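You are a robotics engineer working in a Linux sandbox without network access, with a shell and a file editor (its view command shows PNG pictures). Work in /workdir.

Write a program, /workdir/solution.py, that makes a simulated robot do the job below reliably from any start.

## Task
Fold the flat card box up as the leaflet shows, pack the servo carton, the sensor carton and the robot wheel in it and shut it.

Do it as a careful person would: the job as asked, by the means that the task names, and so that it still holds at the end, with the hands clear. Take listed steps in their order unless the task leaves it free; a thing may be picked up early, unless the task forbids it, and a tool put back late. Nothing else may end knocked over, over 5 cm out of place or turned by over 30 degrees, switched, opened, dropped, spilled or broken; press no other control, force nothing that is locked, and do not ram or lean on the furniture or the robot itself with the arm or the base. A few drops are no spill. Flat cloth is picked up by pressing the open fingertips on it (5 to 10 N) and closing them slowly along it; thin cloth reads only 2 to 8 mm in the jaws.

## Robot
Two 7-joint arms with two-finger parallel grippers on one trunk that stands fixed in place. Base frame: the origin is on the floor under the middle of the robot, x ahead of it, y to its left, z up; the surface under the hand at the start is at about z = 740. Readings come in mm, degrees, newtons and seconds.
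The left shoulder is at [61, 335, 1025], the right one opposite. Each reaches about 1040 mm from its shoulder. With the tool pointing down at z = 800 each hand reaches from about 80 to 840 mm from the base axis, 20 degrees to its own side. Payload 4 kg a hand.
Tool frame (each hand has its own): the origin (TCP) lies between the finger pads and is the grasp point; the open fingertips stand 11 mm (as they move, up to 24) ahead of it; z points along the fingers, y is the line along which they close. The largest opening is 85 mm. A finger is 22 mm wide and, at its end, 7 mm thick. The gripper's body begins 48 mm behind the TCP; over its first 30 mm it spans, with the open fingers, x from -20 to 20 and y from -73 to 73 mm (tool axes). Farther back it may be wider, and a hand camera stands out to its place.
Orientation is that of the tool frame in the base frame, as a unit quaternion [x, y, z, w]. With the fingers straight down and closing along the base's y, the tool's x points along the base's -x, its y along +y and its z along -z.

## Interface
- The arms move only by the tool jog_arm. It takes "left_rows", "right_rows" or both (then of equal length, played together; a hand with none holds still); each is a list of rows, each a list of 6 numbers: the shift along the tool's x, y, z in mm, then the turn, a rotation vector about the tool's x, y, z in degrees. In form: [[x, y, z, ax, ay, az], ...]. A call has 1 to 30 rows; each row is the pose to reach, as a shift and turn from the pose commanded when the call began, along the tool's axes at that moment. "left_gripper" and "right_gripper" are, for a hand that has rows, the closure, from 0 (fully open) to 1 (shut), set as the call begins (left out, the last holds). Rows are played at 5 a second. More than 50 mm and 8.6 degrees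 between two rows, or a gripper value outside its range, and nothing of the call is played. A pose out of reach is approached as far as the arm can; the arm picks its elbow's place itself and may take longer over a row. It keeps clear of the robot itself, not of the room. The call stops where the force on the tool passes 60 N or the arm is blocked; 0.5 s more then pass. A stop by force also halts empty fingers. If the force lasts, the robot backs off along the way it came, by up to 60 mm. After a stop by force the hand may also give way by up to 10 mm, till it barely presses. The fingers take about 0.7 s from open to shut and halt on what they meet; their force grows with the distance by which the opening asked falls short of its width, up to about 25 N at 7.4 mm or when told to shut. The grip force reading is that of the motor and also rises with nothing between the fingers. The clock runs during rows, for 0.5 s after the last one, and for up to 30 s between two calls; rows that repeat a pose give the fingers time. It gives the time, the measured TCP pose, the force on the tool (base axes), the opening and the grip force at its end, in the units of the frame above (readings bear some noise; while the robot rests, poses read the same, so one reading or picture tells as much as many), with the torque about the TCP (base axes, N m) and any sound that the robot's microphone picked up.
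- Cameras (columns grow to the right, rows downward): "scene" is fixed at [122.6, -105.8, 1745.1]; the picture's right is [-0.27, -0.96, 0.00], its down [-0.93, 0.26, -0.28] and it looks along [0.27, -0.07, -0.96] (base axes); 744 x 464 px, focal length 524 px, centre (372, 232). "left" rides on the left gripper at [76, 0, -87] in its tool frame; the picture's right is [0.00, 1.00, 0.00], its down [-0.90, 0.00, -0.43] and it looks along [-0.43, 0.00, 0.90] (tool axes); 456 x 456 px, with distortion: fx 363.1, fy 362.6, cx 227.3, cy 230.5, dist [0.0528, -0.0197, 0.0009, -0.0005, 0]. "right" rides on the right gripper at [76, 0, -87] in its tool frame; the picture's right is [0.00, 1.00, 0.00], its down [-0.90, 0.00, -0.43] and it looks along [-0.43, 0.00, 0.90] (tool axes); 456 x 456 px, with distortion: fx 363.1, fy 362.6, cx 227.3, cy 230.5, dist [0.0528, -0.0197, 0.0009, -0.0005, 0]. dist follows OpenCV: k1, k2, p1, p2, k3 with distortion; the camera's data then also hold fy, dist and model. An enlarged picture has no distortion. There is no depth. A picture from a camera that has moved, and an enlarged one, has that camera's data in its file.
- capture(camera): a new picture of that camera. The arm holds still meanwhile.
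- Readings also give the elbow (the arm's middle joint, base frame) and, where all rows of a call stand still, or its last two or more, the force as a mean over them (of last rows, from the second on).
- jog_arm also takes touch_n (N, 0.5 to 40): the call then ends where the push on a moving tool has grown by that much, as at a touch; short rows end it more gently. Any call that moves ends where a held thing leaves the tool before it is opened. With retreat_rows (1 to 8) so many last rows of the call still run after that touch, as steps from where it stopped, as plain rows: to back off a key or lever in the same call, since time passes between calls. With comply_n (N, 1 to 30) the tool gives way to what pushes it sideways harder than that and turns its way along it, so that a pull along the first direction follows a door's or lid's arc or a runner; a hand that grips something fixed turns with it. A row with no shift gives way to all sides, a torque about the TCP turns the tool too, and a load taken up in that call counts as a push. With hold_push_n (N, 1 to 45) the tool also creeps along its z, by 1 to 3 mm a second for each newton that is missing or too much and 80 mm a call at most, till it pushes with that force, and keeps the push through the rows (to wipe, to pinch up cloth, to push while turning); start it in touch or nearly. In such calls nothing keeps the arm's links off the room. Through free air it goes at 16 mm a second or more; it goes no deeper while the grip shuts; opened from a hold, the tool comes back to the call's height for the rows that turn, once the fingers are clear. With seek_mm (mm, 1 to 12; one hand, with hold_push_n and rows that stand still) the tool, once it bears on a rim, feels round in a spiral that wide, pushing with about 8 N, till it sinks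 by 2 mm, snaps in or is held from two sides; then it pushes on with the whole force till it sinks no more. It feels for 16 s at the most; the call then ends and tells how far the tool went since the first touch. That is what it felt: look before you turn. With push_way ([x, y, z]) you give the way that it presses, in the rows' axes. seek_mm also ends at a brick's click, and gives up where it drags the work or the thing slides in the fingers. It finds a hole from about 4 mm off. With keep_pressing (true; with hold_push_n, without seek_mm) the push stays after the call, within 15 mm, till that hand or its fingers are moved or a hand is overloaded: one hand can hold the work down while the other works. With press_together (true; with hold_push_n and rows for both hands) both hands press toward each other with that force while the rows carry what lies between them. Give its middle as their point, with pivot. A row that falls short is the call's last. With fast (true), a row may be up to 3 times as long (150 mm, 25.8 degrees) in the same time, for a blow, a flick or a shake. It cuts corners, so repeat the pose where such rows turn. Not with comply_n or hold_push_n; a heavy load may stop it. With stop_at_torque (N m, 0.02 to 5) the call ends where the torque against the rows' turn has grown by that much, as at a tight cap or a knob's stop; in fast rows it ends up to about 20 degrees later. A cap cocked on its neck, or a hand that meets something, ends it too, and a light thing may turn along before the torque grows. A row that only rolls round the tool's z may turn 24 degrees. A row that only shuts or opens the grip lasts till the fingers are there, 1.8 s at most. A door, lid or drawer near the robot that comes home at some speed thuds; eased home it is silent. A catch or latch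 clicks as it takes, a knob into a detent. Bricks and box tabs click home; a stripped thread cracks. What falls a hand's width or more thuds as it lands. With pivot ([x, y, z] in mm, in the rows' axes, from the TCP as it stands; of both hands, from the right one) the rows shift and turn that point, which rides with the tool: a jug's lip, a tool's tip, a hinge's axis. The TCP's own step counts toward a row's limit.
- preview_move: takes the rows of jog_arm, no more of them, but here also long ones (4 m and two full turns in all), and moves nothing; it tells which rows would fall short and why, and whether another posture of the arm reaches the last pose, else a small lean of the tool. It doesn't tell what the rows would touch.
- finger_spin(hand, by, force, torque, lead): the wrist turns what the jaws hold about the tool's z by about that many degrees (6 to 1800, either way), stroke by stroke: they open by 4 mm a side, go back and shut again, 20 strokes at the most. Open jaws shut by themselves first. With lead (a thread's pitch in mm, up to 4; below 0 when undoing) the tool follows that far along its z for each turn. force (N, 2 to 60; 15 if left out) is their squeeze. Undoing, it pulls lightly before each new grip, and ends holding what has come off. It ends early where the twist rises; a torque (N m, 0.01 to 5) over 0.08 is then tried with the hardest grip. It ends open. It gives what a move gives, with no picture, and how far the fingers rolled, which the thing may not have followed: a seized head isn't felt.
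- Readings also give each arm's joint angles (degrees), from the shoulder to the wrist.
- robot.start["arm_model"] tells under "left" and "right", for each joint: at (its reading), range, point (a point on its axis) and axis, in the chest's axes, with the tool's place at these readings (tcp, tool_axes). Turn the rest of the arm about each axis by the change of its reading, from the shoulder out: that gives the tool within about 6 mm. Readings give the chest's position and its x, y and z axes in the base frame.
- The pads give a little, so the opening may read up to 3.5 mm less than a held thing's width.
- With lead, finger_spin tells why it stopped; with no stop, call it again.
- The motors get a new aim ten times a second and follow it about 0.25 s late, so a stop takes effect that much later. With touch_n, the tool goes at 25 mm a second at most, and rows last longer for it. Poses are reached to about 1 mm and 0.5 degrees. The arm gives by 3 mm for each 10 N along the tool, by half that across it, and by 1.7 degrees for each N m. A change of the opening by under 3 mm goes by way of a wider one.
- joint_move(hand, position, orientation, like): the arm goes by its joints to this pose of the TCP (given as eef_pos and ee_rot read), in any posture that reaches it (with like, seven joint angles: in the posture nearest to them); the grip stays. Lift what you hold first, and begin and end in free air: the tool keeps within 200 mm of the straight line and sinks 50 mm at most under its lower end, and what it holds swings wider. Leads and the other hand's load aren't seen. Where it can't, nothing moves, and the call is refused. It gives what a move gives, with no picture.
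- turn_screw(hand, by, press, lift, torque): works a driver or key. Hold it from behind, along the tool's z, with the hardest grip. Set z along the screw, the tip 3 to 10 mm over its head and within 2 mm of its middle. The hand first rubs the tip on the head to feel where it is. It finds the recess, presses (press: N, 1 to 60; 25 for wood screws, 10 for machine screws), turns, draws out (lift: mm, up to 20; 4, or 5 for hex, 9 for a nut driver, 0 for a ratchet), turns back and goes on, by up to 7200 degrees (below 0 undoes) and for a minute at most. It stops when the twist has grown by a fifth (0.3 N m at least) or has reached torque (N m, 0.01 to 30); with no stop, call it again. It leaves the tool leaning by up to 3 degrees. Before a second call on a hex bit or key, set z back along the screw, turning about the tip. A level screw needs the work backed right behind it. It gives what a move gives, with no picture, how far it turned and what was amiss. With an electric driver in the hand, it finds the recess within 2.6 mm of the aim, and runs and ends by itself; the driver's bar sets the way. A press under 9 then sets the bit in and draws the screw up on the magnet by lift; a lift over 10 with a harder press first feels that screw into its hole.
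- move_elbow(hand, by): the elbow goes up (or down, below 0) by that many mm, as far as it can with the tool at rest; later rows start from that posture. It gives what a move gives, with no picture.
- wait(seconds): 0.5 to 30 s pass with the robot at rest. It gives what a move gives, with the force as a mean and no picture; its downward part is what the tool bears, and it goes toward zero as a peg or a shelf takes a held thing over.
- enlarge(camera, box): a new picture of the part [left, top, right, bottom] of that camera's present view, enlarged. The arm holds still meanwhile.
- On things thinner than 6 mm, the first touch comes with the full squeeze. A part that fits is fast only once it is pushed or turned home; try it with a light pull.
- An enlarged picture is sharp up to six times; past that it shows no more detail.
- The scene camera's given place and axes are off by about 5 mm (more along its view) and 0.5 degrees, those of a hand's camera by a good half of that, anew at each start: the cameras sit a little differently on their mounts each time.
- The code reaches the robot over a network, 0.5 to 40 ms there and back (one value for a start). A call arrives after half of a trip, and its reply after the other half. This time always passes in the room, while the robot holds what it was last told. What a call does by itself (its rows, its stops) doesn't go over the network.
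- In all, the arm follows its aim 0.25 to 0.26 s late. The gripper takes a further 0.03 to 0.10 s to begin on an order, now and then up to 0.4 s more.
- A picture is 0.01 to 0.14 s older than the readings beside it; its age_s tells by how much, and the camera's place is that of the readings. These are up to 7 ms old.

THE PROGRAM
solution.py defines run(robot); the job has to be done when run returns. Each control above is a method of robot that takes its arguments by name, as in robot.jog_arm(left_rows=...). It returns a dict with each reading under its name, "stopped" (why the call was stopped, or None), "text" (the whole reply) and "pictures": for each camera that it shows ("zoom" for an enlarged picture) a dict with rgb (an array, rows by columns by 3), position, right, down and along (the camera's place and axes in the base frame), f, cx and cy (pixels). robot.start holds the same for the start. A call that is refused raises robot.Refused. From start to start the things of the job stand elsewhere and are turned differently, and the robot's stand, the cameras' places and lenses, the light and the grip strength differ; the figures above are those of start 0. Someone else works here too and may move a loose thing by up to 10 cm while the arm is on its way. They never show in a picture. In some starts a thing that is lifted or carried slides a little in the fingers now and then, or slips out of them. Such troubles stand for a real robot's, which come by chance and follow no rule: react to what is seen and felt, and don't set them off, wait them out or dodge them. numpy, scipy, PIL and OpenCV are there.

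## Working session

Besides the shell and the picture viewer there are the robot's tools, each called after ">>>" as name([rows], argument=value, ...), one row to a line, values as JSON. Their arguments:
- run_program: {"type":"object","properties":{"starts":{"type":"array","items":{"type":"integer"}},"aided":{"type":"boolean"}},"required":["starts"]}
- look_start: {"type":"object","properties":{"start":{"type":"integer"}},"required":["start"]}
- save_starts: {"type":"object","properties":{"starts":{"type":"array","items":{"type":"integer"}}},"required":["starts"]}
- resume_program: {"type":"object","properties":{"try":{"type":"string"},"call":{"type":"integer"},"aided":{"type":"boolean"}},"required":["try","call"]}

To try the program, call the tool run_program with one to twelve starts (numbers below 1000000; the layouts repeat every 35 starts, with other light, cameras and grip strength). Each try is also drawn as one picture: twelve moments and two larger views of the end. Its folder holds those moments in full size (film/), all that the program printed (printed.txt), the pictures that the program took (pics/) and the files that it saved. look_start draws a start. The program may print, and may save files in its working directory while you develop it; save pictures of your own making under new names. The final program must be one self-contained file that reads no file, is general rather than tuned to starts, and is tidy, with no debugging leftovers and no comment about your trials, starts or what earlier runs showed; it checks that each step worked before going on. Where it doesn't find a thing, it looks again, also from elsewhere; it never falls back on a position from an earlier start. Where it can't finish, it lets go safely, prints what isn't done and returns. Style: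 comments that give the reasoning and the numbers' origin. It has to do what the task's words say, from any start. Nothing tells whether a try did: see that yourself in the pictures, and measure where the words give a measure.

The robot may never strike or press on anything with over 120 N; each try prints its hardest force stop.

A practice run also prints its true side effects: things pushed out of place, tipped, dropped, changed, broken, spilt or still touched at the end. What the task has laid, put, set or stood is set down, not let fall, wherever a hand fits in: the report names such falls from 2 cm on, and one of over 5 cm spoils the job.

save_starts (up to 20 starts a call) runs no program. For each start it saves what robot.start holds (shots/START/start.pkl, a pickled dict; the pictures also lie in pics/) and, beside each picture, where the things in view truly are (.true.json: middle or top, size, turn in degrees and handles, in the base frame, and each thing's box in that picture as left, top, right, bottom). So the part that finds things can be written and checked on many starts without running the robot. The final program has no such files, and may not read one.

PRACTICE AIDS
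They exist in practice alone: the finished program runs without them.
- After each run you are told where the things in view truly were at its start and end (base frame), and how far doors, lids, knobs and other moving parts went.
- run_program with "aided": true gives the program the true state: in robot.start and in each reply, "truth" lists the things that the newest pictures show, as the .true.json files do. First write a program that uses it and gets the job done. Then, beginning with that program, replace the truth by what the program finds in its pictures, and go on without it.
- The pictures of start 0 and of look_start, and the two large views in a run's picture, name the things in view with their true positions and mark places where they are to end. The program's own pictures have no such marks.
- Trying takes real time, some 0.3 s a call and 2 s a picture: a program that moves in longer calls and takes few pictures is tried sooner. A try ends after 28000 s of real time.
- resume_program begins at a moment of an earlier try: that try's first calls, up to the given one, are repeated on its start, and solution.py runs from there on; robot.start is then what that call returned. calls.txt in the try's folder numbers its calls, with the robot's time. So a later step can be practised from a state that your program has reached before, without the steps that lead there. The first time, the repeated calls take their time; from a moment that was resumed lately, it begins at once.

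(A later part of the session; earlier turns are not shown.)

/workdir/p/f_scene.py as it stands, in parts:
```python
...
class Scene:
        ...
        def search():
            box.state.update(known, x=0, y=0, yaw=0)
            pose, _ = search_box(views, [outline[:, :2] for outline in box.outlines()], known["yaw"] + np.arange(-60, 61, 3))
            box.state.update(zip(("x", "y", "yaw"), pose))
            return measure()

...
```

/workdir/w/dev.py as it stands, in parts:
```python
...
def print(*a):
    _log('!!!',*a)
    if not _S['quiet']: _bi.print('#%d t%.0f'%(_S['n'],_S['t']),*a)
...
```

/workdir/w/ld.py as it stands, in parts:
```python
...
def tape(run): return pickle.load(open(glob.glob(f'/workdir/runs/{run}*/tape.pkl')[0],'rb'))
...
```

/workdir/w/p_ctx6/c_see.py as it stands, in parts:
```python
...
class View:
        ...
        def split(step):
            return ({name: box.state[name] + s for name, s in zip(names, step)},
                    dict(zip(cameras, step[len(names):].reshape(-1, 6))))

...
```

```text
truly, at the start (base frame, mm): flat card box middle [425.0, -212.0, 742.0], turned 151.0 degrees; servo carton middle [398.0, 156.0, 752.0], turned 65.0 degrees; flat card box inside top [424.0, -213.0, 743.0], turned 151.0 degrees; sensor carton middle [482.0, 205.0, 750.0], turned -173.0 degrees; robot wheel middle [510.0, 81.0, 750.0], turned 114.0 degrees; flat card box left side middle [529.0, -269.0, 742.0], turned to -0.0 degrees (shut 90.0, open 0.0); flat card box left front ear middle [580.0, -174.0, 742.0], turned to -0.0 degrees (shut 90.0, open 0.0); flat card box front wall middle [477.0, -117.0, 742.0], turned to 0.0 degrees (shut 90.0, open 0.0); box leaflet middle [746.0, -185.0, 873.0], turned -100.0 degrees; flat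 card box wall top middle [492.0, -91.0, 742.0], turned to -0.0 degrees (shut 90.0, open 0.0); flat card box left back ear middle [477.0, -363.0, 742.0], turned to -0.0 degrees (shut 90.0, open 0.0); flat card box back wall middle [373.0, -307.0, 742.0], turned to -0.1 degrees (shut 90.0, open 0.0); flat card box inner wall middle [506.0, -65.0, 742.0], turned to 0.0 degrees (shut 90.0, open 0.0); flat card box right side middle [322.0, -155.0, 742.0], turned to -0.0 degrees (shut 90.0, open 0.0); flat card box right front ear middle [374.0, -61.0, 742.0], turned to -0.0 degrees (shut 90.0, open 0.0); flat card box right back ear middle [270.0, -249.0, 742.0], turned to -0.0 degrees (shut 90.0, open 0.0)
truly, at the end (base frame, mm): flat card box middle [415.0, 9.0, 741.0], turned 179.0 degrees; flat card box wall top middle [417.0, 87.0, 794.0], turned to 92.7 degrees (shut 90.0, open 0.0); flat card box front wall middle [417.0, 90.0, 768.0], turned to 89.5 degrees (shut 90.0, open 0.0); flat card box inner wall middle [417.0, 83.0, 768.0], turned to 86.5 degrees (shut 90.0, open 0.0); flat card box lid middle [415.0, 2.0, 791.0], turned to 93.8 degrees (shut 90.0, open 0.0); flat card box lid flap middle [417.0, 79.0, 766.0], turned to 86.1 degrees (shut 90.0, open 0.0); flat card box right lid wing middle [331.0, 7.0, 771.0], turned to 100.0 degrees (shut 90.0, open 0.0); flat card box left lid wing middle [498.0, 3.0, 771.0], turned to 100.1 degrees (shut 90.0, open 0.0); flat card box right side middle [324.0, 11.0, 768.0], turned to 90.5 degrees (shut 90.0, open 0.0); flat card box left side middle [507.0, 6.0, 768.0], turned to 89.6 degrees (shut 90.0, open 0.0); flat card box back wall middle [413.0, -74.0, 768.0], turned to 88.6 degrees (shut 90.0, open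 0.0); box leaflet middle [746.0, -185.0, 873.0], turned -100.0 degrees; black plug middle [359.0, -595.0, 746.0], turned -90.0 degrees
truly, parts that move: flat card box left side turns from 90 (shut) to 0 (open) degrees: -0 at the start, -0 to 157.6 on the way, 89.6 at the end; flat card box left front ear turns from 90 (shut) to 0 (open) degrees: -0 at the start, -67.2 to 161.9 on the way, 89.6 at the end; flat card box front wall turns from 90 (shut) to 0 (open) degrees: 0 at the start, -0.1 to 90.5 on the way, 89.5 at the end; flat card box wall top turns from 90 (shut) to 0 (open) degrees: -0 at the start, -0.1 to 98.5 on the way, 92.7 at the end; flat card box left back ear turns from 90 (shut) to 0 (open) degrees: -0 at the start, -67.1 to 164.4 on the way, 89.5 at the end; flat card box back wall turns from 90 (shut) to 0 (open) degrees: -0.1 at the start, -0.8 to 91.2 on the way, 88.6 at the end; flat card box inner wall turns from 90 (shut) to 0 (open) degrees: 0 at the start, 0 to 109.9 on the way, 86.5 at the end; flat card box right side turns from 90 (shut) to 0 (open) degrees: -0 at the start, -0 to 159.3 on the way, 90.5 at the end
#429 t852 The box is folded, packed and shut.

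start 42: the program ran to its end; ended at 822 s after 428 calls; force stops 0; side effects: none; picture: runs/051_start42/film.png
truly, at the start (base frame, mm): flat card box middle [489.0, -164.0, 741.0], turned 154.0 degrees; servo carton middle [381.0, 183.0, 752.0], turned -163.0 degrees; flat card box inside top [488.0, -166.0, 743.0], turned 154.0 degrees; sensor carton middle [677.0, 137.0, 750.0], turned 51.0 degrees; robot wheel middle [493.0, 116.0, 750.0], turned -60.0 degrees; flat card box back wall middle [442.0, -262.0, 741.0], turned to -0.0 degrees (shut 90.0, open 0.0); flat card box left side middle [595.0, -216.0, 741.0], turned to 0.0 degrees (shut 90.0, open 0.0); flat card box left back ear middle [548.0, -313.0, 741.0], turned to 0.0 degrees (shut 90.0, open 0.0); flat card box inner wall middle [563.0, -14.0, 741.0], turned to -0.0 degrees (shut 90.0, open 0.0); flat card box right front ear middle [430.0, -16.0, 741.0], turned to -0.0 degrees (shut 90.0, open 0.0); flat card box front wall middle [537.0, -67.0, 741.0], turned to -0.0 degrees (shut 90.0, open 0.0); flat card box right side middle [383.0, -112.0, 741.0], turned to 0.0 degrees (shut 90.0, open 0.0); flat card box wall top middle [550.0, -40.0, 741.0], turned to -0.0 degrees (shut 90.0, open 0.0); flat card box right back ear middle [336.0, -209.0, 741.0], turned to 0.0 degrees (shut 90.0, open 0.0); flat card box lid middle [396.0, -354.0, 741.0], turned to -0.0 degrees (shut 90.0, open 0.0); flat card box left front ear middle [642.0, -119.0, 741.0], turned to -0.0 degrees (shut 90.0, open 0.0)
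truly, at the end (base frame, mm): flat card box middle [399.0, 12.0, 741.0], turned 180.0 degrees; flat card box wall top middle [400.0, 91.0, 794.0], turned to 93.5 degrees (shut 90.0, open 0.0); flat card box front wall middle [400.0, 94.0, 768.0], turned to 89.5 degrees (shut 90.0, open 0.0); flat card box inner wall middle [400.0, 87.0, 768.0], turned to 85.7 degrees (shut 90.0, open 0.0); flat card box lid middle [399.0, 5.0, 792.0], turned to 94.3 degrees (shut 90.0, open 0.0); flat card box lid flap middle [400.0, 83.0, 767.0], turned to 85.4 degrees (shut 90.0, open 0.0); flat card box right lid wing middle [316.0, 9.0, 771.0], turned to 100.0 degrees (shut 90.0, open 0.0); flat card box left lid wing middle [483.0, 7.0, 771.0], turned to 100.1 degrees (shut 90.0, open 0.0); flat card box right side middle [308.0, 13.0, 768.0], turned to 90.6 degrees (shut 90.0, open 0.0); flat card box left side middle [491.0, 12.0, 768.0], turned to 89.7 degrees (shut 90.0, open 0.0); flat card box back wall middle [399.0, -70.0, 768.0], turned to 87.8 degrees (shut 90.0, open 0.0); box leaflet middle [797.0, -151.0, 873.0], turned -83.0 degrees
truly, parts that move: flat card box back wall turns from 90 (shut) to 0 (open) degrees: -0 at the start, -0.8 to 91.2 on the way, 87.8 at the end; flat card box left side turns from 90 (shut) to 0 (open) degrees: 0 at the start, 0 to 156.9 on the way, 89.7 at the end; flat card box left back ear turns from 90 (shut) to 0 (open) degrees: 0 at the start, -65 to 162.9 on the way, 89.5 at the end; flat card box inner wall turns from 90 (shut) to 0 (open) degrees: -0 at the start, -0 to 109.5 on the way, 85.7 at the end; flat card box right front ear turns from 90 (shut) to 0 (open) degrees: -0 at the start, -72.1 to 163.8 on the way, 89.6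 at the end; flat card box front wall turns from 90 (shut) to 0 (open) degrees: -0 at the start, -0.1 to 90.5 on the way, 89.5 at the end; flat card box right side turns from 90 (shut) to 0 (open) degrees: 0 at the start, -0.2 to 159 on the way, 90.6 at the end; flat card box wall top turns from 90 (shut) to 0 (open) degrees: -0 at the start, -0.2 to 98.2 on the way, 93.5 at the end
#428 t822 The box is folded, packed and shut.

start 43: the program ran to its end; ended at 815 s after 429 calls; force stops 0; side effects: none; picture: runs/051_start43/film.png
truly, at the start (base frame, mm): flat card box middle [405.0, -168.0, 741.0], turned 160.0 degrees; servo carton middle [399.0, 176.0, 752.0], turned -120.0 degrees; flat card box inside top [404.0, -170.0, 743.0], turned 160.0 degrees; sensor carton middle [502.0, 178.0, 750.0], turned -75.0 degrees; robot wheel middle [316.0, 85.0, 750.0], turned -15.0 degrees; flat card box left side middle [516.0, -208.0, 741.0], turned to 0.0 degrees (shut 90.0, open 0.0); flat card box left back ear middle [479.0, -309.0, 741.0], turned to 0.0 degrees (shut 90.0, open 0.0); flat card box back wall middle [368.0, -270.0, 741.0], turned to -0.0 degrees (shut 90.0, open 0.0); flat card box left front ear middle [552.0, -107.0, 741.0], turned to -0.0 degrees (shut 90.0, open 0.0); flat card box left lid wing middle [433.0, -406.0, 741.0], turned to 0.0 degrees (shut 90.0, open 0.0); box leaflet middle [720.0, -66.0, 873.0], turned -91.0 degrees; flat card box lid middle [333.0, -367.0, 741.0], turned to 0.0 degrees (shut 90.0, open 0.0); flat card box front wall middle [441.0, -66.0, 741.0], turned to -0.0 degrees (shut 90.0, open 0.0); flat card box inner wall middle [461.0, -10.0, 741.0], turned to -0.0 degrees (shut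 90.0, open 0.0); flat card box wall top middle [451.0, -38.0, 741.0], turned to -0.0 degrees (shut 90.0, open 0.0); flat card box right front ear middle [330.0, -27.0, 741.0], turned to -0.0 degrees (shut 90.0, open 0.0)
truly, at the end (base frame, mm): flat card box wall top middle [396.0, 87.0, 794.0], turned to 93.0 degrees (shut 90.0, open 0.0); flat card box front wall middle [396.0, 91.0, 768.0], turned to 89.5 degrees (shut 90.0, open 0.0); flat card box inner wall middle [396.0, 84.0, 768.0], turned to 86.2 degrees (shut 90.0, open 0.0); flat card box lid middle [394.0, 3.0, 791.0], turned to 93.6 degrees (shut 90.0, open 0.0); flat card box lid flap middle [395.0, 80.0, 766.0], turned to 86.3 degrees (shut 90.0, open 0.0); flat card box right lid wing middle [311.0, 7.0, 771.0], turned to 99.9 degrees (shut 90.0, open 0.0); flat card box left lid wing middle [478.0, 4.0, 771.0], turned to 100.1 degrees (shut 90.0, open 0.0); flat card box right side middle [303.0, 10.0, 768.0], turned to 90.6 degrees (shut 90.0, open 0.0); flat card box left side middle [486.0, 8.0, 768.0], turned to 89.6 degrees (shut 90.0, open 0.0); flat card box back wall middle [393.0, -73.0, 768.0], turned to 88.8 degrees (shut 90.0, open 0.0); box leaflet middle [720.0, -66.0, 873.0], turned -91.0 degrees
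truly, parts that move: flat card box left side turns from 90 (shut) to 0 (open) degrees: 0 at the start, 0 to 157.7 on the way, 89.6 at the end; flat card box left back ear turns from 90 (shut) to 0 (open) degrees: 0 at the start, -67.5 to 164.6 on the way, 89.5 at the end; flat card box back wall turns from 90 (shut) to 0 (open) degrees: -0 at the start, -1 to 91.2 on the way, 88.8 at the end; flat card box left front ear turns from 90 (shut) to 0 (open) degrees: -0 at the start, -67.5 to 162.4 on the way, 89.6 at the end; flat card box left lid wing turns from 90 (shut) to 0 (open) degrees: 0 at the start, 0 to 172 on the way, 100.1 at the end; flat card box lid turns from 90 (shut) to 0 (open) degrees: 0 at the start, -0.4 to 93.6 on the way, 93.6 at the end; flat card box front wall turns from 90 (shut) to 0 (open) degrees: -0 at the start, -0.1 to 90.5 on the way, 89.5 at the end; flat card box inner wall turns from 90 (shut) to 0 (open) degrees: -0 at the start, -0 to 110.3 on the way, 86.2 at the end
#57 t111 Trying to place the blank: stopped in row 1 (left hand): the held thing left the tool; the commanded pose is now the measured one.
#429 t815 The box is folded, packed and shut.

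start 44: the program ran to its end; ended at 845 s after 428 calls; force stops 0; side effects: none; picture: runs/051_start44/film.png
truly, at the start (base frame, mm): flat card box middle [516.0, -115.0, 742.0], turned 140.0 degrees; servo carton middle [552.0, 131.0, 752.0], turned -9.0 degrees; flat card box inside top [515.0, -116.0, 743.0], turned 140.0 degrees; sensor carton middle [690.0, 95.0, 750.0], turned 177.0 degrees; robot wheel middle [421.0, 105.0, 750.0], turned -21.0 degrees; flat card box right front ear middle [494.0, 43.0, 742.0], turned to -0.0 degrees (shut 90.0, open 0.0); flat card box back wall middle [447.0, -198.0, 742.0], turned to -0.1 degrees (shut 90.0, open 0.0); flat card box left back ear middle [539.0, -273.0, 742.0], turned to -0.0 degrees (shut 90.0, open 0.0); flat card box left side middle [607.0, -190.0, 742.0], turned to -0.0 degrees (shut 90.0, open 0.0); flat card box inner wall middle [623.0, 14.0, 742.0], turned to 0.0 degrees (shut 90.0, open 0.0); flat card box wall top middle [604.0, -8.0, 742.0], turned to -0.0 degrees (shut 90.0, open 0.0); flat card box lid middle [382.0, -278.0, 741.0], turned to 0.1 degrees (shut 90.0, open 0.0); flat card box left lid wing middle [463.0, -349.0, 741.0], turned to -0.0 degrees (shut 90.0, open 0.0); flat card box front wall middle [585.0, -31.0, 742.0], turned to 0.0 degrees (shut 90.0, open 0.0); flat card box right back ear middle [357.0, -123.0, 742.0], turned to -0.0 degrees (shut 90.0, open 0.0); flat card box right side middle [425.0, -40.0, 742.0], turned to -0.0 degrees (shut 90.0, open 0.0)
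truly, at the end (base frame, mm): flat card box middle [448.0, -9.0, 741.0], turned -178.0 degrees; flat card box wall top middle [446.0, 69.0, 795.0], turned to 88.3 degrees (shut 90.0, open 0.0); flat card box lid flap middle [446.0, 61.0, 771.0], turned to 87.1 degrees (shut 90.0, open 0.0); flat card box lid middle [448.0, -16.0, 794.0], turned to 92.6 degrees (shut 90.0, open 0.0); flat card box front wall middle [446.0, 73.0, 768.0], turned to 89.5 degrees (shut 90.0, open 0.0); flat card box inner wall middle [446.0, 65.0, 769.0], turned to 90.9 degrees (shut 90.0, open 0.0); flat card box right lid wing middle [365.0, -16.0, 774.0], turned to 100.0 degrees (shut 90.0, open 0.0); flat card box left lid wing middle [532.0, -11.0, 774.0], turned to 100.1 degrees (shut 90.0, open 0.0); flat card box right side middle [357.0, -12.0, 768.0], turned to 90.9 degrees (shut 90.0, open 0.0); flat card box left side middle [540.0, -7.0, 768.0], turned to 89.5 degrees (shut 90.0, open 0.0); flat card box back wall middle [451.0, -92.0, 768.0], turned to 87.8 degrees (shut 90.0, open 0.0)
truly, parts that move: flat card box right front ear turns from 90 (shut) to 0 (open) degrees: -0 at the start, -72.3 to 165.4 on the way, 89.6 at the end; flat card box back wall turns from 90 (shut) to 0 (open) degrees: -0.1 at the start, -1.3 to 91.2 on the way, 87.8 at the end; flat card box left back ear turns from 90 (shut) to 0 (open) degrees: -0 at the start, -63.1 to 153.2 on the way, 89.5 at the end; flat card box left side turns from 90 (shut) to 0 (open) degrees: -0 at the start, -0 to 156.4 on the way, 89.5 at the end; flat card box inner wall turns from 90 (shut) to 0 (open) degrees: 0 at the start, 0 to 109 on the way, 90.9 at the end; flat card box wall top turns from 90 (shut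) to 0 (open) degrees: -0 at the start, -0.2 to 98.4 on the way, 88.3 at the end; flat card box lid turns from 90 (shut) to 0 (open) degrees: 0.1 at the start, -0.4 to 92.6 on the way, 92.6 at the end; flat card box left lid wing turns from 90 (shut) to 0 (open) degrees: -0 at the start, -0.1 to 172 on the way, 100.1 at the end
#428 t844 The box is folded, packed and shut.

start 45: the program ran to its end; ended at 816 s after 440 calls; force stops 0; side effects: none; picture: runs/051_start45/film.png
truly, at the start (base frame, mm): flat card box middle [328.0, -124.0, 741.0], turned 179.0 degrees; servo carton middle [391.0, 182.0, 752.0], turned 35.0 degrees; flat card box inside top [328.0, -125.0, 743.0], turned 179.0 degrees; sensor carton middle [552.0, -3.0, 750.0], turned 104.0 degrees; robot wheel middle [482.0, 86.0, 750.0], turned -23.0 degrees; flat card box left side middle [446.0, -126.0, 741.0], turned to 0.0 degrees (shut 90.0, open 0.0); flat card box left back ear middle [444.0, -234.0, 741.0], turned to 0.0 degrees (shut 90.0, open 0.0); flat card box back wall middle [326.0, -232.0, 741.0], turned to -0.0 degrees (shut 90.0, open 0.0); flat card box left front ear middle [448.0, -19.0, 741.0], turned to -0.0 degrees (shut 90.0, open 0.0); flat card box left lid wing middle [431.0, -340.0, 741.0], turned to 0.0 degrees (shut 90.0, open 0.0); box leaflet middle [704.0, -106.0, 873.0], turned -90.0 degrees; flat card box lid middle [324.0, -335.0, 741.0], turned to 0.0 degrees (shut 90.0, open 0.0); flat card box front wall middle [330.0, -15.0, 741.0], turned to -0.0 degrees (shut 90.0, open 0.0); flat card box wall top middle [331.0, 15.0, 741.0], turned to -0.0 degrees (shut 90.0, open 0.0); flat card box right side middle [210.0, -121.0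, 741.0], turned to -0.0 degrees (shut 90.0, open 0.0); flat card box right back ear middle [208.0, -229.0, 741.0], turned to 0.0 degrees (shut 90.0, open 0.0)
truly, at the end (base frame, mm): flat card box middle [379.0, 9.0, 741.0], turned -180.0 degrees; flat card box wall top middle [379.0, 88.0, 795.0], turned to 90.3 degrees (shut 90.0, open 0.0); flat card box lid flap middle [379.0, 80.0, 771.0], turned to 87.0 degrees (shut 90.0, open 0.0); flat card box front wall middle [379.0, 91.0, 768.0], turned to 89.5 degrees (shut 90.0, open 0.0); flat card box lid middle [379.0, 2.0, 794.0], turned to 92.8 degrees (shut 90.0, open 0.0); flat card box inner wall middle [379.0, 84.0, 768.0], turned to 89.0 degrees (shut 90.0, open 0.0); flat card box right lid wing middle [295.0, 5.0, 774.0], turned to 100.0 degrees (shut 90.0, open 0.0); flat card box left lid wing middle [462.0, 5.0, 774.0], turned to 100.1 degrees (shut 90.0, open 0.0); flat card box right side middle [288.0, 9.0, 768.0], turned to 90.7 degrees (shut 90.0, open 0.0); flat card box left side middle [470.0, 9.0, 768.0], turned to 89.5 degrees (shut 90.0, open 0.0); flat card box back wall middle [379.0, -73.0, 768.0], turned to 87.7 degrees (shut 90.0, open 0.0); box leaflet middle [704.0, -106.0, 873.0], turned -90.0 degrees
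truly, parts that move: flat card box left side turns from 90 (shut) to 0 (open) degrees: 0 at the start, 0 to 157.4 on the way, 89.5 at the end; flat card box left back ear turns from 90 (shut) to 0 (open) degrees: 0 at the start, -66.4 to 163.3 on the way, 89.5 at the end; flat card box back wall turns from 90 (shut) to 0 (open) degrees: -0 at the start, -1 to 91.2 on the way, 87.7 at the end; flat card box left front ear turns from 90 (shut) to 0 (open) degrees: -0 at the start, -66.4 to 163 on the way, 89.6 at the end; flat card box left lid wing turns from 90 (shut) to 0 (open) degrees: 0 at the start, 0 to 172 on the way, 100.1 at the end; flat card box lid turns from 90 (shut) to 0 (open) degrees: 0 at the start, -0.4 to 92.8 on the way, 92.8 at the end; flat card box front wall turns from 90 (shut) to 0 (open) degrees: -0 at the start, -0.1 to 90.5 on the way, 89.5 at the end; flat card box wall top turns from 90 (shut) to 0 (open) degrees: -0 at the start, -0.2 to 98.3 on the way, 90.3 at the end
#25 t58 Trying to place the blank: the fingers missed the servo carton.
#440 t816 The box is folded, packed and shut.

start 46: the program ran to its end; ended at 855 s after 436 calls; force stops 0; side effects: none; picture: runs/051_start46/film.png
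truly, at the start (base frame, mm): flat card box middle [394.0, -170.0, 741.0], turned -155.0 degrees; servo carton middle [484.0, 100.0, 752.0], turned 70.0 degrees; flat card box inside top [395.0, -171.0, 743.0], turned -155.0 degrees; sensor carton middle [304.0, 54.0, 750.0], turned -63.0 degrees; robot wheel middle [665.0, 27.0, 750.0], turned -16.0 degrees; flat card box back wall middle [439.0, -268.0, 741.0], turned to -0.0 degrees (shut 90.0, open 0.0); flat card box left side middle [502.0, -120.0, 741.0], turned to 0.0 degrees (shut 90.0, open 0.0); flat card box left back ear middle [546.0, -218.0, 741.0], turned to 0.0 degrees (shut 90.0, open 0.0); flat card box front wall middle [349.0, -71.0, 741.0], turned to -0.0 degrees (shut 90.0, open 0.0); flat card box right side middle [287.0, -219.0, 741.0], turned to 0.0 degrees (shut 90.0, open 0.0); flat card box left front ear middle [457.0, -23.0, 741.0], turned to -0.0 degrees (shut 90.0, open 0.0); flat card box wall top middle [337.0, -44.0, 741.0], turned to -0.0 degrees (shut 90.0, open 0.0); flat card box right back ear middle [332.0, -317.0, 741.0], turned to 0.0 degrees (shut 90.0, open 0.0); flat card box inner wall middle [324.0, -17.0, 741.0], turned to -0.0 degrees (shut 90.0, open 0.0); flat card box right front ear middle [242.0, -121.0, 741.0], turned to -0.0 degrees (shut 90.0, open 0.0); flat card box lid middle [482.0, -362.0, 741.0], turned to 0.0 degrees (shut 90.0, open 0.0)
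truly, at the end (base frame, mm): flat card box middle [405.0, -15.0, 741.0], turned -179.0 degrees; flat card box wall top middle [403.0, 63.0, 795.0], turned to 90.5 degrees (shut 90.0, open 0.0); flat card box front wall middle [403.0, 67.0, 768.0], turned to 89.5 degrees (shut 90.0, open 0.0); flat card box inner wall middle [403.0, 59.0, 768.0], turned to 88.8 degrees (shut 90.0, open 0.0); flat card box lid middle [405.0, -20.0, 791.0], turned to 92.8 degrees (shut 90.0, open 0.0); flat card box lid flap middle [403.0, 56.0, 766.0], turned to 87.3 degrees (shut 90.0, open 0.0); flat card box left lid wing middle [488.0, -16.0, 771.0], turned to 100.1 degrees (shut 90.0, open 0.0); flat card box right lid wing middle [322.0, -20.0, 771.0], turned to 99.9 degrees (shut 90.0, open 0.0); flat card box left side middle [497.0, -13.0, 768.0], turned to 89.5 degrees (shut 90.0, open 0.0); flat card box right side middle [314.0, -18.0, 768.0], turned to 90.8 degrees (shut 90.0, open 0.0); flat card box back wall middle [407.0, -97.0, 768.0], turned to 89.7 degrees (shut 90.0, open 0.0); box leaflet middle [751.0, -270.0, 873.0], turned -93.0 degrees
truly, parts that move: flat card box back wall turns from 90 (shut) to 0 (open) degrees: -0 at the start, -0.8 to 91.2 on the way, 89.7 at the end; flat card box left side turns from 90 (shut) to 0 (open) degrees: 0 at the start, 0 to 157.8 on the way, 89.5 at the end; flat card box left back ear turns from 90 (shut) to 0 (open) degrees: 0 at the start, -68 to 166 on the way, 89.6 at the end; flat card box front wall turns from 90 (shut) to 0 (open) degrees: -0 at the start, -0.1 to 90.5 on the way, 89.5 at the end; flat card box right side turns from 90 (shut) to 0 (open) degrees: 0 at the start, 0 to 159.3 on the way, 90.8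 at the end; flat card box left front ear turns from 90 (shut) to 0 (open) degrees: -0 at the start, -68.1 to 161.5 on the way, 89.6 at the end; flat card box wall top turns from 90 (shut) to 0 (open) degrees: -0 at the start, -0.2 to 98.5 on the way, 90.5 at the end; flat card box right back ear turns from 90 (shut) to 0 (open) degrees: 0 at the start, -73 to 164.7 on the way, 90 at the end
#384 t750 Trying to pack the parts: the fingers missed the servo carton.
#436 t855 The box is folded, packed and shut.

start 47: the program ran to its end; ended at 843 s after 433 calls; force stops 0; side effects: none; picture: runs/051_start47/film.png
truly, at the start (base frame, mm): flat card box middle [436.0, -72.0, 741.0], turned -179.0 degrees; servo carton middle [450.0, 217.0, 752.0], turned 99.0 degrees; flat card box inside top [436.0, -73.0, 743.0], turned -179.0 degrees; sensor carton middle [334.0, 239.0, 750.0], turned -63.0 degrees; robot wheel middle [493.0, 301.0, 750.0], turned -176.0 degrees; flat card box right side middle [318.0, -73.0, 741.0], turned to 0.0 degrees (shut 90.0, open 0.0); flat card box right front ear middle [317.0, 35.0, 741.0], turned to -0.0 degrees (shut 90.0, open 0.0); flat card box front wall middle [435.0, 37.0, 741.0], turned to -0.0 degrees (shut 90.0, open 0.0); flat card box wall top middle [435.0, 67.0, 741.0], turned to -0.0 degrees (shut 90.0, open 0.0); flat card box inner wall middle [434.0, 96.0, 741.0], turned to -0.0 degrees (shut 90.0, open 0.0); flat card box right back ear middle [319.0, -180.0, 741.0], turned to 0.0 degrees (shut 90.0, open 0.0); flat card box back wall middle [437.0, -180.0, 741.0], turned to -0.0 degrees (shut 90.0, open 0.0); flat card box left side middle [554.0, -71.0, 741.0], turned to 0.0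 degrees (shut 90.0, open 0.0); flat card box left front ear middle [553.0, 37.0, 741.0], turned to -0.0 degrees (shut 90.0, open 0.0); flat card box left back ear middle [555.0, -178.0, 741.0], turned to 0.0 degrees (shut 90.0, open 0.0); flat card box lid middle [438.0, -283.0, 741.0], turned to 0.0 degrees (shut 90.0, open 0.0)
truly, at the end (base frame, mm): flat card box middle [405.0, 12.0, 741.0], turned -180.0 degrees; flat card box wall top middle [405.0, 90.0, 794.0], turned to 90.6 degrees (shut 90.0, open 0.0); flat card box front wall middle [405.0, 93.0, 768.0], turned to 89.5 degrees (shut 90.0, open 0.0); flat card box inner wall middle [405.0, 86.0, 768.0], turned to 88.7 degrees (shut 90.0, open 0.0); flat card box lid middle [405.0, 6.0, 791.0], turned to 92.9 degrees (shut 90.0, open 0.0); flat card box lid flap middle [405.0, 83.0, 766.0], turned to 87.2 degrees (shut 90.0, open 0.0); flat card box right lid wing middle [322.0, 8.0, 771.0], turned to 100.0 degrees (shut 90.0, open 0.0); flat card box left lid wing middle [489.0, 9.0, 771.0], turned to 100.1 degrees (shut 90.0, open 0.0); flat card box right side middle [314.0, 11.0, 768.0], turned to 90.7 degrees (shut 90.0, open 0.0); flat card box left side middle [497.0, 12.0, 768.0], turned to 89.5 degrees (shut 90.0, open 0.0); flat card box back wall middle [406.0, -70.0, 768.0], turned to 89.6 degrees (shut 90.0, open 0.0); box leaflet middle [729.0, -201.0, 873.0], turned -102.0 degrees; black plug middle [359.0, -545.0, 746.0], turned -90.0 degrees; green plug middle [467.0, -550.0, 746.0], turned -90.0 degrees; red plug middle [413.0, -585.0, 746.0], turned -90.0 degrees; blue plug middle [521.0, -575.0, 746.0], turned -90.0 degrees
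truly, parts that move: flat card box right side turns from 90 (shut) to 0 (open) degrees: 0 at the start, 0 to 159.1 on the way, 90.7 at the end; flat card box right front ear turns from 90 (shut) to 0 (open) degrees: -0 at the start, -72.1 to 165 on the way, 89.6 at the end; flat card box front wall turns from 90 (shut) to 0 (open) degrees: -0 at the start, -0.1 to 90.5 on the way, 89.5 at the end; flat card box wall top turns from 90 (shut) to 0 (open) degrees: -0 at the start, -0.3 to 98.2 on the way, 90.6 at the end; flat card box inner wall turns from 90 (shut) to 0 (open) degrees: -0 at the start, -0 to 108.5 on the way, 88.7 at the end; flat card box right back ear turns from 90 (shut) to 0 (open) degrees: 0 at the start, -72.1 to 165.9 on the way, 90 at the end; flat card box back wall turns from 90 (shut) to 0 (open) degrees: -0 at the start, -1.1 to 91.2 on the way, 89.6 at the end; flat card box left side turns from 90 (shut) to 0 (open) degrees: 0 at the start, 0 to 157.8 on the way, 89.5 at the end
#40 t97 Trying to place the blank: the fingers missed the sensor carton.
#433 t843 The box is folded, packed and shut.

start 48: the program ran to its end; ended at 817 s after 427 calls; force stops 0; side effects: none; picture: runs/051_start48/film.png
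truly, at the start (base frame, mm): flat card box middle [454.0, -193.0, 741.0], turned 159.0 degrees; servo carton middle [412.0, 142.0, 752.0], turned 23.0 degrees; flat card box inside top [453.0, -195.0, 743.0], turned 159.0 degrees; sensor carton middle [520.0, 80.0, 750.0], turned 150.0 degrees; robot wheel middle [635.0, 12.0, 750.0], turned -75.0 degrees; flat card box left side middle [565.0, -235.0, 741.0], turned to 0.0 degrees (shut 90.0, open 0.0); flat card box back wall middle [416.0, -294.0, 741.0], turned to -0.0 degrees (shut 90.0, open 0.0); flat card box left back ear middle [527.0, -335.0, 741.0], turned to 0.0 degrees (shut 90.0, open 0.0); flat card box front wall middle [492.0, -92.0, 741.0], turned to -0.0 degrees (shut 90.0, open 0.0); flat card box left front ear middle [602.0, -134.0, 741.0], turned to -0.0 degrees (shut 90.0, open 0.0); flat card box right side middle [343.0, -151.0, 741.0], turned to 0.0 degrees (shut 90.0, open 0.0); flat card box lid middle [380.0, -391.0, 741.0], turned to -0.0 degrees (shut 90.0, open 0.0); flat card box right back ear middle [306.0, -252.0, 741.0], turned to 0.0 degrees (shut 90.0, open 0.0); flat card box left lid wing middle [479.0, -432.0, 741.0], turned to 0.0 degrees (shut 90.0, open 0.0); flat card box wall top middle [503.0, -64.0, 741.0], turned to -0.0 degrees (shut 90.0, open 0.0); flat card box inner wall middle [513.0, -36.0, 741.0], turned to -0.0 degrees (shut 90.0, open 0.0)
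truly, at the end (base frame, mm): flat card box middle [400.0, 13.0, 741.0], turned 179.0 degrees; flat card box wall top middle [400.0, 92.0, 795.0], turned to 88.4 degrees (shut 90.0, open 0.0); flat card box lid flap middle [400.0, 83.0, 772.0], turned to 87.3 degrees (shut 90.0, open 0.0); flat card box lid middle [399.0, 6.0, 794.0], turned to 92.4 degrees (shut 90.0, open 0.0); flat card box front wall middle [400.0, 95.0, 768.0], turned to 89.5 degrees (shut 90.0, open 0.0); flat card box inner wall middle [400.0, 88.0, 769.0], turned to 90.8 degrees (shut 90.0, open 0.0); flat card box right lid wing middle [316.0, 10.0, 774.0], turned to 100.0 degrees (shut 90.0, open 0.0); flat card box left lid wing middle [483.0, 8.0, 774.0], turned to 100.1 degrees (shut 90.0, open 0.0); flat card box right side middle [308.0, 14.0, 768.0], turned to 90.7 degrees (shut 90.0, open 0.0); flat card box left side middle [491.0, 12.0, 768.0], turned to 89.5 degrees (shut 90.0, open 0.0); flat card box back wall middle [399.0, -70.0, 768.0], turned to 87.7 degrees (shut 90.0, open 0.0)
truly, parts that move: flat card box left side turns from 90 (shut) to 0 (open) degrees: 0 at the start, 0 to 157.2 on the way, 89.5 at the end; flat card box back wall turns from 90 (shut) to 0 (open) degrees: -0 at the start, -1 to 91.2 on the way, 87.7 at the end; flat card box left back ear turns from 90 (shut) to 0 (open) degrees: 0 at the start, -65.9 to 164.7 on the way, 89.5 at the end; flat card box front wall turns from 90 (shut) to 0 (open) degrees: -0 at the start, -0.1 to 90.5 on the way, 89.5 at the end; flat card box left front ear turns from 90 (shut) to 0 (open) degrees: -0 at the start, -66 to 163.3 on the way, 89.6 at the end; flat card box right side turns from 90 (shut) to 0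 (open) degrees: 0 at the start, -0.3 to 159.3 on the way, 90.7 at the end; flat card box lid turns from 90 (shut) to 0 (open) degrees: -0 at the start, -0.4 to 92.4 on the way, 92.4 at the end; flat card box right back ear turns from 90 (shut) to 0 (open) degrees: 0 at the start, -72.8 to 162.1 on the way, 89.5 at the end
#427 t817 The box is folded, packed and shut.

start 65: the program ran to its end; ended at 825 s after 429 calls; force stops 0; side effects: none; picture: runs/051_start65/film.png
truly, at the start (base frame, mm): flat card box middle [449.0, -192.0, 742.0], turned 171.0 degrees; servo carton middle [314.0, 69.0, 752.0], turned 168.0 degrees; flat card box inside top [449.0, -194.0, 743.0], turned 171.0 degrees; sensor carton middle [422.0, 186.0, 750.0], turned 73.0 degrees; robot wheel middle [528.0, 65.0, 750.0], turned -153.0 degrees; flat card box back wall middle [432.0, -299.0, 742.0], turned to -0.1 degrees (shut 90.0, open 0.0); flat card box left back ear middle [549.0, -317.0, 742.0], turned to -0.0 degrees (shut 90.0, open 0.0); flat card box left side middle [566.0, -211.0, 742.0], turned to -0.0 degrees (shut 90.0, open 0.0); flat card box lid middle [416.0, -401.0, 741.0], turned to 0.1 degrees (shut 90.0, open 0.0); flat card box right back ear middle [316.0, -280.0, 742.0], turned to -0.0 degrees (shut 90.0, open 0.0); flat card box left lid wing middle [522.0, -421.0, 741.0], turned to -0.0 degrees (shut 90.0, open 0.0); flat card box right side middle [332.0, -174.0, 742.0], turned to -0.0 degrees (shut 90.0, open 0.0); box leaflet middle [740.0, -283.0, 873.0], turned -88.0 degrees; flat card box right lid wing middle [309.0, -387.0, 741.0], turned to -0.0 degrees (shut 90.0, open 0.0); flat card box front wall middle [466.0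, -85.0, 742.0], turned to 0.0 degrees (shut 90.0, open 0.0); flat card box left front ear middle [583.0, -105.0, 742.0], turned to -0.0 degrees (shut 90.0, open 0.0)
truly, at the end (base frame, mm): flat card box wall top middle [414.0, 89.0, 794.0], turned to 93.2 degrees (shut 90.0, open 0.0); flat card box front wall middle [414.0, 92.0, 768.0], turned to 89.5 degrees (shut 90.0, open 0.0); flat card box inner wall middle [414.0, 85.0, 768.0], turned to 86.0 degrees (shut 90.0, open 0.0); flat card box lid middle [414.0, 4.0, 791.0], turned to 94.0 degrees (shut 90.0, open 0.0); flat card box lid flap middle [414.0, 81.0, 766.0], turned to 85.9 degrees (shut 90.0, open 0.0); flat card box left lid wing middle [497.0, 5.0, 771.0], turned to 100.0 degrees (shut 90.0, open 0.0); flat card box right lid wing middle [330.0, 7.0, 771.0], turned to 100.0 degrees (shut 90.0, open 0.0); flat card box left side middle [505.0, 9.0, 768.0], turned to 89.6 degrees (shut 90.0, open 0.0); flat card box right side middle [323.0, 11.0, 768.0], turned to 90.7 degrees (shut 90.0, open 0.0); flat card box back wall middle [413.0, -72.0, 768.0], turned to 88.4 degrees (shut 90.0, open 0.0); box leaflet middle [740.0, -283.0, 873.0], turned -88.0 degrees
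truly, parts that move: flat card box back wall turns from 90 (shut) to 0 (open) degrees: -0.1 at the start, -0.8 to 91.3 on the way, 88.4 at the end; flat card box left back ear turns from 90 (shut) to 0 (open) degrees: -0 at the start, -66.7 to 165 on the way, 89.5 at the end; flat card box left side turns from 90 (shut) to 0 (open) degrees: -0 at the start, -0 to 157.5 on the way, 89.6 at the end; flat card box lid turns from 90 (shut) to 0 (open) degrees: 0.1 at the start, -0.4 to 94 on the way, 94 at the end; flat card box right back ear turns from 90 (shut) to 0 (open) degrees: -0 at the start, -73 to 164.8 on the way, 90 at the end; flat card box left lid wing turns from 90 (shut) to 0 (open) degrees: -0 at the start, -0 to 172 on the way, 100 at the end; flat card box right side turns from 90 (shut) to 0 (open) degrees: -0 at the start, -0 to 159.4 on the way, 90.7 at the end; flat card box right lid wing turns from 90 (shut) to 0 (open) degrees: -0 at the start, -0 to 172 on the way, 100 at the end
#429 t825 The box is folded, packed and shut.
```

```bash
cd /workdir
python3 w/ts.py '051*'; python3 - <<'E'
import pickle,glob,numpy as np
for d in sorted(glob.glob('/workdir/runs/051*')):
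    st,log=pickle.load(open(d+'/tape.pkl','rb')); T={}; rows=[]
    for n,k,r in log:
        if isinstance(r,dict):
            for t in r.get('truth',[]): T[t['name'][14:]]=t.get('now')
            if n=='jog_arm': rows.append('%.1f/%.1f/%.0f'%(T.get('back wall',0),T.get('lid',0),T.get('lid flap',0)))
    print(d[-2:],*rows[-10:-1])
E
grep -E "^#(5[3-9]|6[0-9]|7[0-3]) |^!!!" runs/051_start43/log.txt | cut -c1-130 | head -22; grep -A24 "shut the lid" runs/051_start42/log.txt | tail -14 | cut -c1-170
```

```text
051_start35 []
051_start36 []
051_start38 []
051_start39 []
051_start42 []
051_start43 []
051_start44 []
051_start45 ['#19 ser moved 67 d67']
051_start46 ['#378 ser moved 91 d92']
051_start47 ['#34 sen moved 92 d95']
051_start48 ['#21 ser slid [0. 0. 6.]']
051_start65 []
35 90.5/66.6/67 89.0/70.2/106 90.5/77.5/105 90.4/90.4/90 90.5/92.0/88 90.5/92.0/88 90.5/92.0/88 89.7/92.8/87 89.7/92.8/87
36 90.5/66.4/67 89.5/69.9/106 90.5/77.7/105 90.4/89.7/90 90.5/92.0/88 90.5/92.0/88 90.5/92.0/88 88.2/94.3/86 88.2/94.3/86
38 90.5/65.3/68 89.1/69.0/109 90.5/76.0/108 90.4/85.8/94 90.5/92.0/88 90.5/92.0/88 90.5/92.0/88 87.8/93.7/86 87.8/93.7/86
39 90.5/65.2/67 88.8/69.3/106 90.5/76.9/106 90.2/87.6/92 90.5/92.0/88 90.5/92.0/88 90.5/92.0/88 88.6/93.8/86 88.6/93.8/86
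42 90.5/66.3/68 89.3/69.9/111 90.5/77.6/109 90.4/91.2/89 90.5/92.0/88 90.5/92.0/88 90.5/92.0/88 87.8/94.3/85 87.8/94.3/85
43 90.5/65.9/68 88.8/70.2/109 90.5/77.6/107 90.4/90.4/90 90.5/92.0/88 90.5/92.0/88 90.5/92.0/88 88.8/93.6/86 88.8/93.6/86
44 90.5/68.2/68 88.8/72.2/105 90.5/78.7/104 90.5/90.1/90 90.5/92.0/88 90.5/92.0/88 90.5/92.0/88 87.8/92.6/87 87.8/92.6/87
45 90.5/65.8/67 89.1/69.6/106 90.5/78.1/106 90.5/88.1/92 90.5/92.0/88 90.5/92.0/88 90.5/92.0/88 87.7/92.8/87 87.7/92.8/87
46 90.5/66.0/68 89.7/68.8/108 90.5/78.4/106 90.5/91.0/89 90.5/92.0/88 90.5/92.0/88 90.5/92.0/88 89.7/92.8/87 89.7/92.8/87
47 90.5/66.1/68 88.7/70.2/109 90.5/77.4/108 90.5/88.5/92 90.5/92.0/88 90.5/92.0/88 90.5/92.0/88 89.6/92.9/87 89.6/92.9/87
48 90.5/65.5/68 89.3/69.3/106 90.5/78.0/104 90.5/88.9/91 90.5/92.0/88 90.5/92.0/88 90.5/92.0/88 87.7/92.4/87 87.7/92.4/87
65 90.5/66.0/68 88.7/70.3/107 90.5/77.0/106 90.1/89.7/90 90.5/92.0/88 90.5/92.0/88 90.5/92.0/88 88.4/94.0/86 88.4/94.0/86
#53 t107 stay<bring L[  -5.5 -432.4   34.4] F[ 0.1 -0.2  0.1] w65
#54 t108 lift<bring L[  -5.1 -432.1  116.9] F[ 0.4 -0.1 -0.9] w65
#55 t110 stay<sees L[  -4.9 -432.   116.9] F[-0.2 -0.   0. ] w85
#57 t111 withdraw<bring L[  38.3 -417.2  230. ] F[-0.8 -0.3 -0.6] w85
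!!! Trying to place the blank: stopped in row 1 (left hand): the held thing left the tool; the commanded pose is now the measured 
#58 t113 hover<slide L[  -0.4 -168.3  228.3] F[ 0.2 -0.5 -0.7] w85 R[  1.1 310.4 230.4] F[0.3 0.  0.6] w85
#59 t123 swing<hover L[  -0.1 -168.   230.2] F[-0.2  0.2 -0.7] w85 [  30   33  -19   72   11   76 -138]
#60 t124 swing<hover R[ -0.  310.6 230.4] F[-0.1 -0.1  0.1] w85 [-36  -1  -7 117   0  63 -62]
#63 t126 slide<arrange L[   0.4 -168.5   14.4] F[-1.1  1.5 -0.8] w0 R[ -1.1 309.4  13.5] F[-0.8  0.4  0.9] w0
#64 t128 slide<arrange L[   1.  -168.5    2.5] F[ 1.1 -1.  17.1] w0 R[ -1.5 309.4   2.6] F[ 0.5  0.1 18.5] w0
#65 t134 slide<arrange L[  -7.9 -145.9    2.6] F[-2.1  5.7 18.7] w0 R[ 11.9 331.9   2.5] F[ 4.3  5.8 18.5] w0 box[-13.  48.  -7.]
#66 t136 slide<arrange L[   0.4 -167.9    2.7] F[-1.9  5.1 18.5] w0 R[  1.  310.5   2.7] F[ 3.6  6.5 20.6] w0 box[-14.  30.  -5.]
#67 t137 slide<arrange L[   0.  -168.4    9.9] F[-0.1 -0.6  0.6] w0 R[  0.2 310.   10.4] F[-0.   0.1 -0.1] w0 box[-15.  30.  -5.]
#68 t139 lift<hover L[  -1.1 -167.8  146.9] F[ 0.6 -0.5  0.5] w0 R[  0.5 310.2 145.7] F[-0.3  0.1  0. ] w0 box[-15.  30.  -5.]
#69 t140 hover<slide L[  -0.5 -168.2  230.4] F[-0.6 -0.  -0.3] w85 R[  0.8 310.3 229.6] F[-0.9 -0.7 -0.7] w85 box[-15.  30.  -5.]
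#70 t141 swing<hover L[   0.4 -168.4  230.1] F[ 0.9  0.8 -0.1] w85 [   8   12  -20  104    4   65 -119] box[-15.  30.  -5.]
#71 t143 swing<hover R[ -0.4 310.6 230.1] F[-0.2  0.1  0.2] w85 [-10   8 -18 109   3  64 -98] box[-15.  30.  -5.]
!!! The box is folded, packed and shut.
#415 t798 shut_lid<_run_code L[  -0.1 -120.8  103.4] F[ 0.7 -0.1  0.3] w0 R[-0.9 50.  68.7] F[2.  0.9 4.6] w0 lid 66
#416 t801 shut_lid<_run_code L[ -0.  -74.2  81.5] F[ 0.8 -3.3  0.3] w0 bw 89 lid 70 fla 111
#417 t803 shut_lid<_run_code L[  0.7 -79.2  60.4] F[-0.5 -1.3  0.3] w0 R[-1.3 48.4 64.6] F[ 2.4  2.9 15.2] w0 bw 90 lid 78 fla 109
#418 t805 shut_lid<_run_code L[  -0.1 -101.3  118.2] F[-0.1  0.7  0.1] w0 lid 91 fla 89
#419 t806 shut_lid<_run_code L[ -0.8 -72.6 109.8] F[-0.4 -0.3  0. ] w0 R[-1.4 47.5 58.7] F[ 2.7  2.7 17.8] w0 lid 92 fla 88
#420 t813 shut_lid<_run_code L[  0.2 -72.8  55.2] F[ 0.7 -1.1 12.1] w0
#421 t816 shut_lid<_run_code L[  0.2 -72.8  55.2] F[ 0.7 -1.4 12.1] w0
#422 t817 shut_lid<_run_code L[  0.5 -72.5  89.9] F[ 0.2 -0.2 -0.4] w0 R[-0.9 53.8 82.5] F[-1.2 -0.3  0. ] w0 bw 88 lid 94 fla 85
#423 t818 lift<hover L[ -0.7 -72.3 145.7] F[ 0.3 -0.4  0. ] w0 R[ -0.2  53.9 147.8] F[ 0.8  0.1 -0.1] w0
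#424 t820 hover<stand_by L[  -1.1 -100.1  232.9] F[ 0.4 -0.9  1. ] w85 R[ -0.8 230.5 229.3] F[-0.4 -0.5 -0.1] w85
#425 t821 swing<hover L[ -0.1 -99.9 230.5] F[ 0.4  0.2 -0.5] w85 [  19   17  -19   97    6   67 -128]
#426 t822 swing<hover R[ -0.1 229.6 230. ] F[0.3 0.1 0.6] w85 [   3   10  -18  106    3   64 -112]
== look pose [398.   11.5 179.6] err [ 1.   0.5 -0.4] q 1.0 fw 90/90 wt 89/94 iw 90/86 bw 87/88 lid 89/94 fla 88/85 ns 93/91 nw 102/100 nbe 89/90 nfe 88/90 fs 90/90 fw 10
##### take the hands away
```

```bash
cd /workdir; grep -E "^#(4[89]|5[0-3]) " runs/051_start43/log.txt | cut -c1-200; cat > w/tm.py <<'E'
# margins over runs
import glob,re,sys,collections
Q=collections.defaultdict(list); A=collections.defaultdict(list); F=collections.defaultdict(list)
for f in sorted(glob.glob('runs/'+sys.argv[1]+'/log.txt')):
    step=''; last=None; n=collections.Counter()
    def flush():
        if last:
            m=re.search(r'err \[(.*?)\] q (\S+)',last); e=[abs(float(x)) for x in m.group(1).split()]
            Q[step].append((float(m.group(2)),max(e[:2]),e[2]))
            for k,a,b in re.findall(r'(\w+) (-?\d+)/(-?\d+)',last): A[step,k].append((int(a),int(b)))
    for l in open(f):
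        if l.startswith('#####'): flush(); step=l[6:].strip(); last=None
        elif l.startswith('== look'): last=l
        elif l.startswith('#'):
            w=l.split()[2].split('<')[0]; n[w]+=1
            for v in re.findall(r'F\[(.*?)\]',l): F[step,w].append(sum(float(x)**2 for x in v.split())**.5)
    flush()
prev={}
for s,v in Q.items():
    o=[]
    for (s2,k),ab in A.items():
        if s2==s:
            t='%d..%d(e%d..%d)'%(min(b for a,b in ab),max(b for a,b in ab),min(a-b for a,b in ab),max(a-b for a,b in ab))
            if prev.get(k)!=t and k!='fw' or 'wing' in s and k=='fw': o.append(k+' '+t)
            prev[k]=t
    print(s[:16],'q>=%.2f e%.1f/%.1f'%(min(x[0] for x in v),max(x[1] for x in v),max(x[2] for x in v)),*o,'| F',*['%s %.0f'%(w,max(x)) for (s2,w),x in F.items() if s2==s and max(x)>4])
E
python3 w/tm.py '051*'; grep -n "#####" -A1 runs/051_start35/log.txt | grep -v "^--" | cut -c1-40 | paste - - | tail -8
```

```text
#48 t97 take<bring L[ 169.1 -208.1   59.7] F[-0.9 -0.4 -0.5] w70
#49 t99 take<bring L[ 170.5 -208.3    4.1] F[-0.1 -0.5 -0.6] w70
#50 t101 stay<take L[ 169.9 -208.2    4.6] F[ 0.  -0.   0.1] w54
#51 t104 carry<bring L[  -6.  -432.1   45.2] F[ 0.5 -0.1 -0.4] w52
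#52 t105 set_down<bring L[  -5.7 -432.4   34.8] F[-0.2 -0.5  0. ] w0 stopped in row 1 (left hand): the held thing left the tool; the commanded pose is now the measured one
#53 t107 stay<bring L[  -5.5 -432.4   34.4] F[ 0.1 -0.2  0.1] w65
place the blank q>=1.00 e0.8/0.6 | F slide 23
fold the sides u q>=0.98 e1.1/0.5 ns 90..91(e0..1) nbe -39..-38(e-1..0) nfe -39..-38(e-1..0) fs 88..90(e0..0) fbe -34..-30(e-1..0) ffe -34..-30(e0..1) | F pinned 35 pry 15 bend 21
fold the ears in q>=0.99 e1.1/0.6 ns 78..82(e0..1) nbe 89..94(e-3..1) nfe 89..91(e-30..2) fs 77..79(e0..1) fbe 84..92(e-2..2) ffe 88..90(e-5..2) | F pinned 37 lean_sides 10
square the sides q>=0.99 e1.3/0.5 ns 92..92(e0..1) fs 89..90(e0..1) | F pinned 39 lean_sides 9
roll the front w q>=0.98 e1.3/0.6 wt 55..56(e-28..-3) iw 31..33(e4..31) ns 91..91(e1..2) nbe 89..94(e-3..2) nfe 89..90(e-30..2) ffe 88..89(e-4..2) | F pinned 37 roll_front 8 pry 16
lock the inner w q>=0.92 e1.5/0.6 wt 88..94(e-30..1) iw 85..92(e-6..5) nfe 90..90(e-31..2) fs 90..90(e0..1) ffe 90..90(e-5..1) | F pinned 37 lock_front 11
raise the back w q>=0.99 e1.2/0.5 wt 87..93(e-29..2) iw 86..92(e-6..4) bw 35..35(e0..0) nbe 88..93(e-2..3) fs 89..90(e0..1) fbe 85..90(e-2..3) til 35..35(e0..0) | F raise_back 15 pinned 37
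fold the wings i q>=0.98 e1.5/0.5 fw 90..100(e-3..2) bw 35..35(e-1..3) nw 100..100(e1..4) fs 89..90(e0..2) fbe 84..90(e-1..3) til 35..35(e-1..0) | F pinned 34 pry 14 bend 11
fold the flap in q>=0.99 e2.6/0.5 bw 35..35(e-1..2) fla 67..68(e-2..2) ns 90..91(e1..2) til 34..35(e-1..0) | F pinned 37 pry 15
set the tray on  q>=0.91 e1.2/0.5 bw 35..35(e1..2) fbe 85..90(e-2..3) | F
pack the parts q>=0.93 e1.6/0.5 bw 36..36(e0..1) | F
shut the lid q>=0.92 e1.2/0.5 wt 88..94(e-30..1) bw 88..90(e-1..1) lid 92..94(e-7..-3) fla 85..87(e1..3) nbe 90..91(e-3..2) fs 90..90(e0..1) fbe 90..90(e-7..2) | F shut_lid 18 pinned 29
235:##### lock the inner wall	236-#244 t470 hover<stand_by L[   0.2 -1
261:##### raise the back wall	262-#270 t517 hover<stand_by L[  -0.6 -1
278:##### fold the wings in	279-#287 t544 hover<stand_by L[  0.  -99
321:##### fold the flap in	322-#330 t659 hover<stand_by L[ -0.5 -99
345:##### set the tray on its floor	346-#354 t702 hover<stand_by L[  -0.1 -1
353:##### pack the parts	354-#362 t712 hover<stand_by L[  -0.3 -1
410:##### shut the lid	411-#422 t803 hover<stand_by L[   0.1 -1
434:##### take the hands away	435-!!! The box is folded, packed and sh
```

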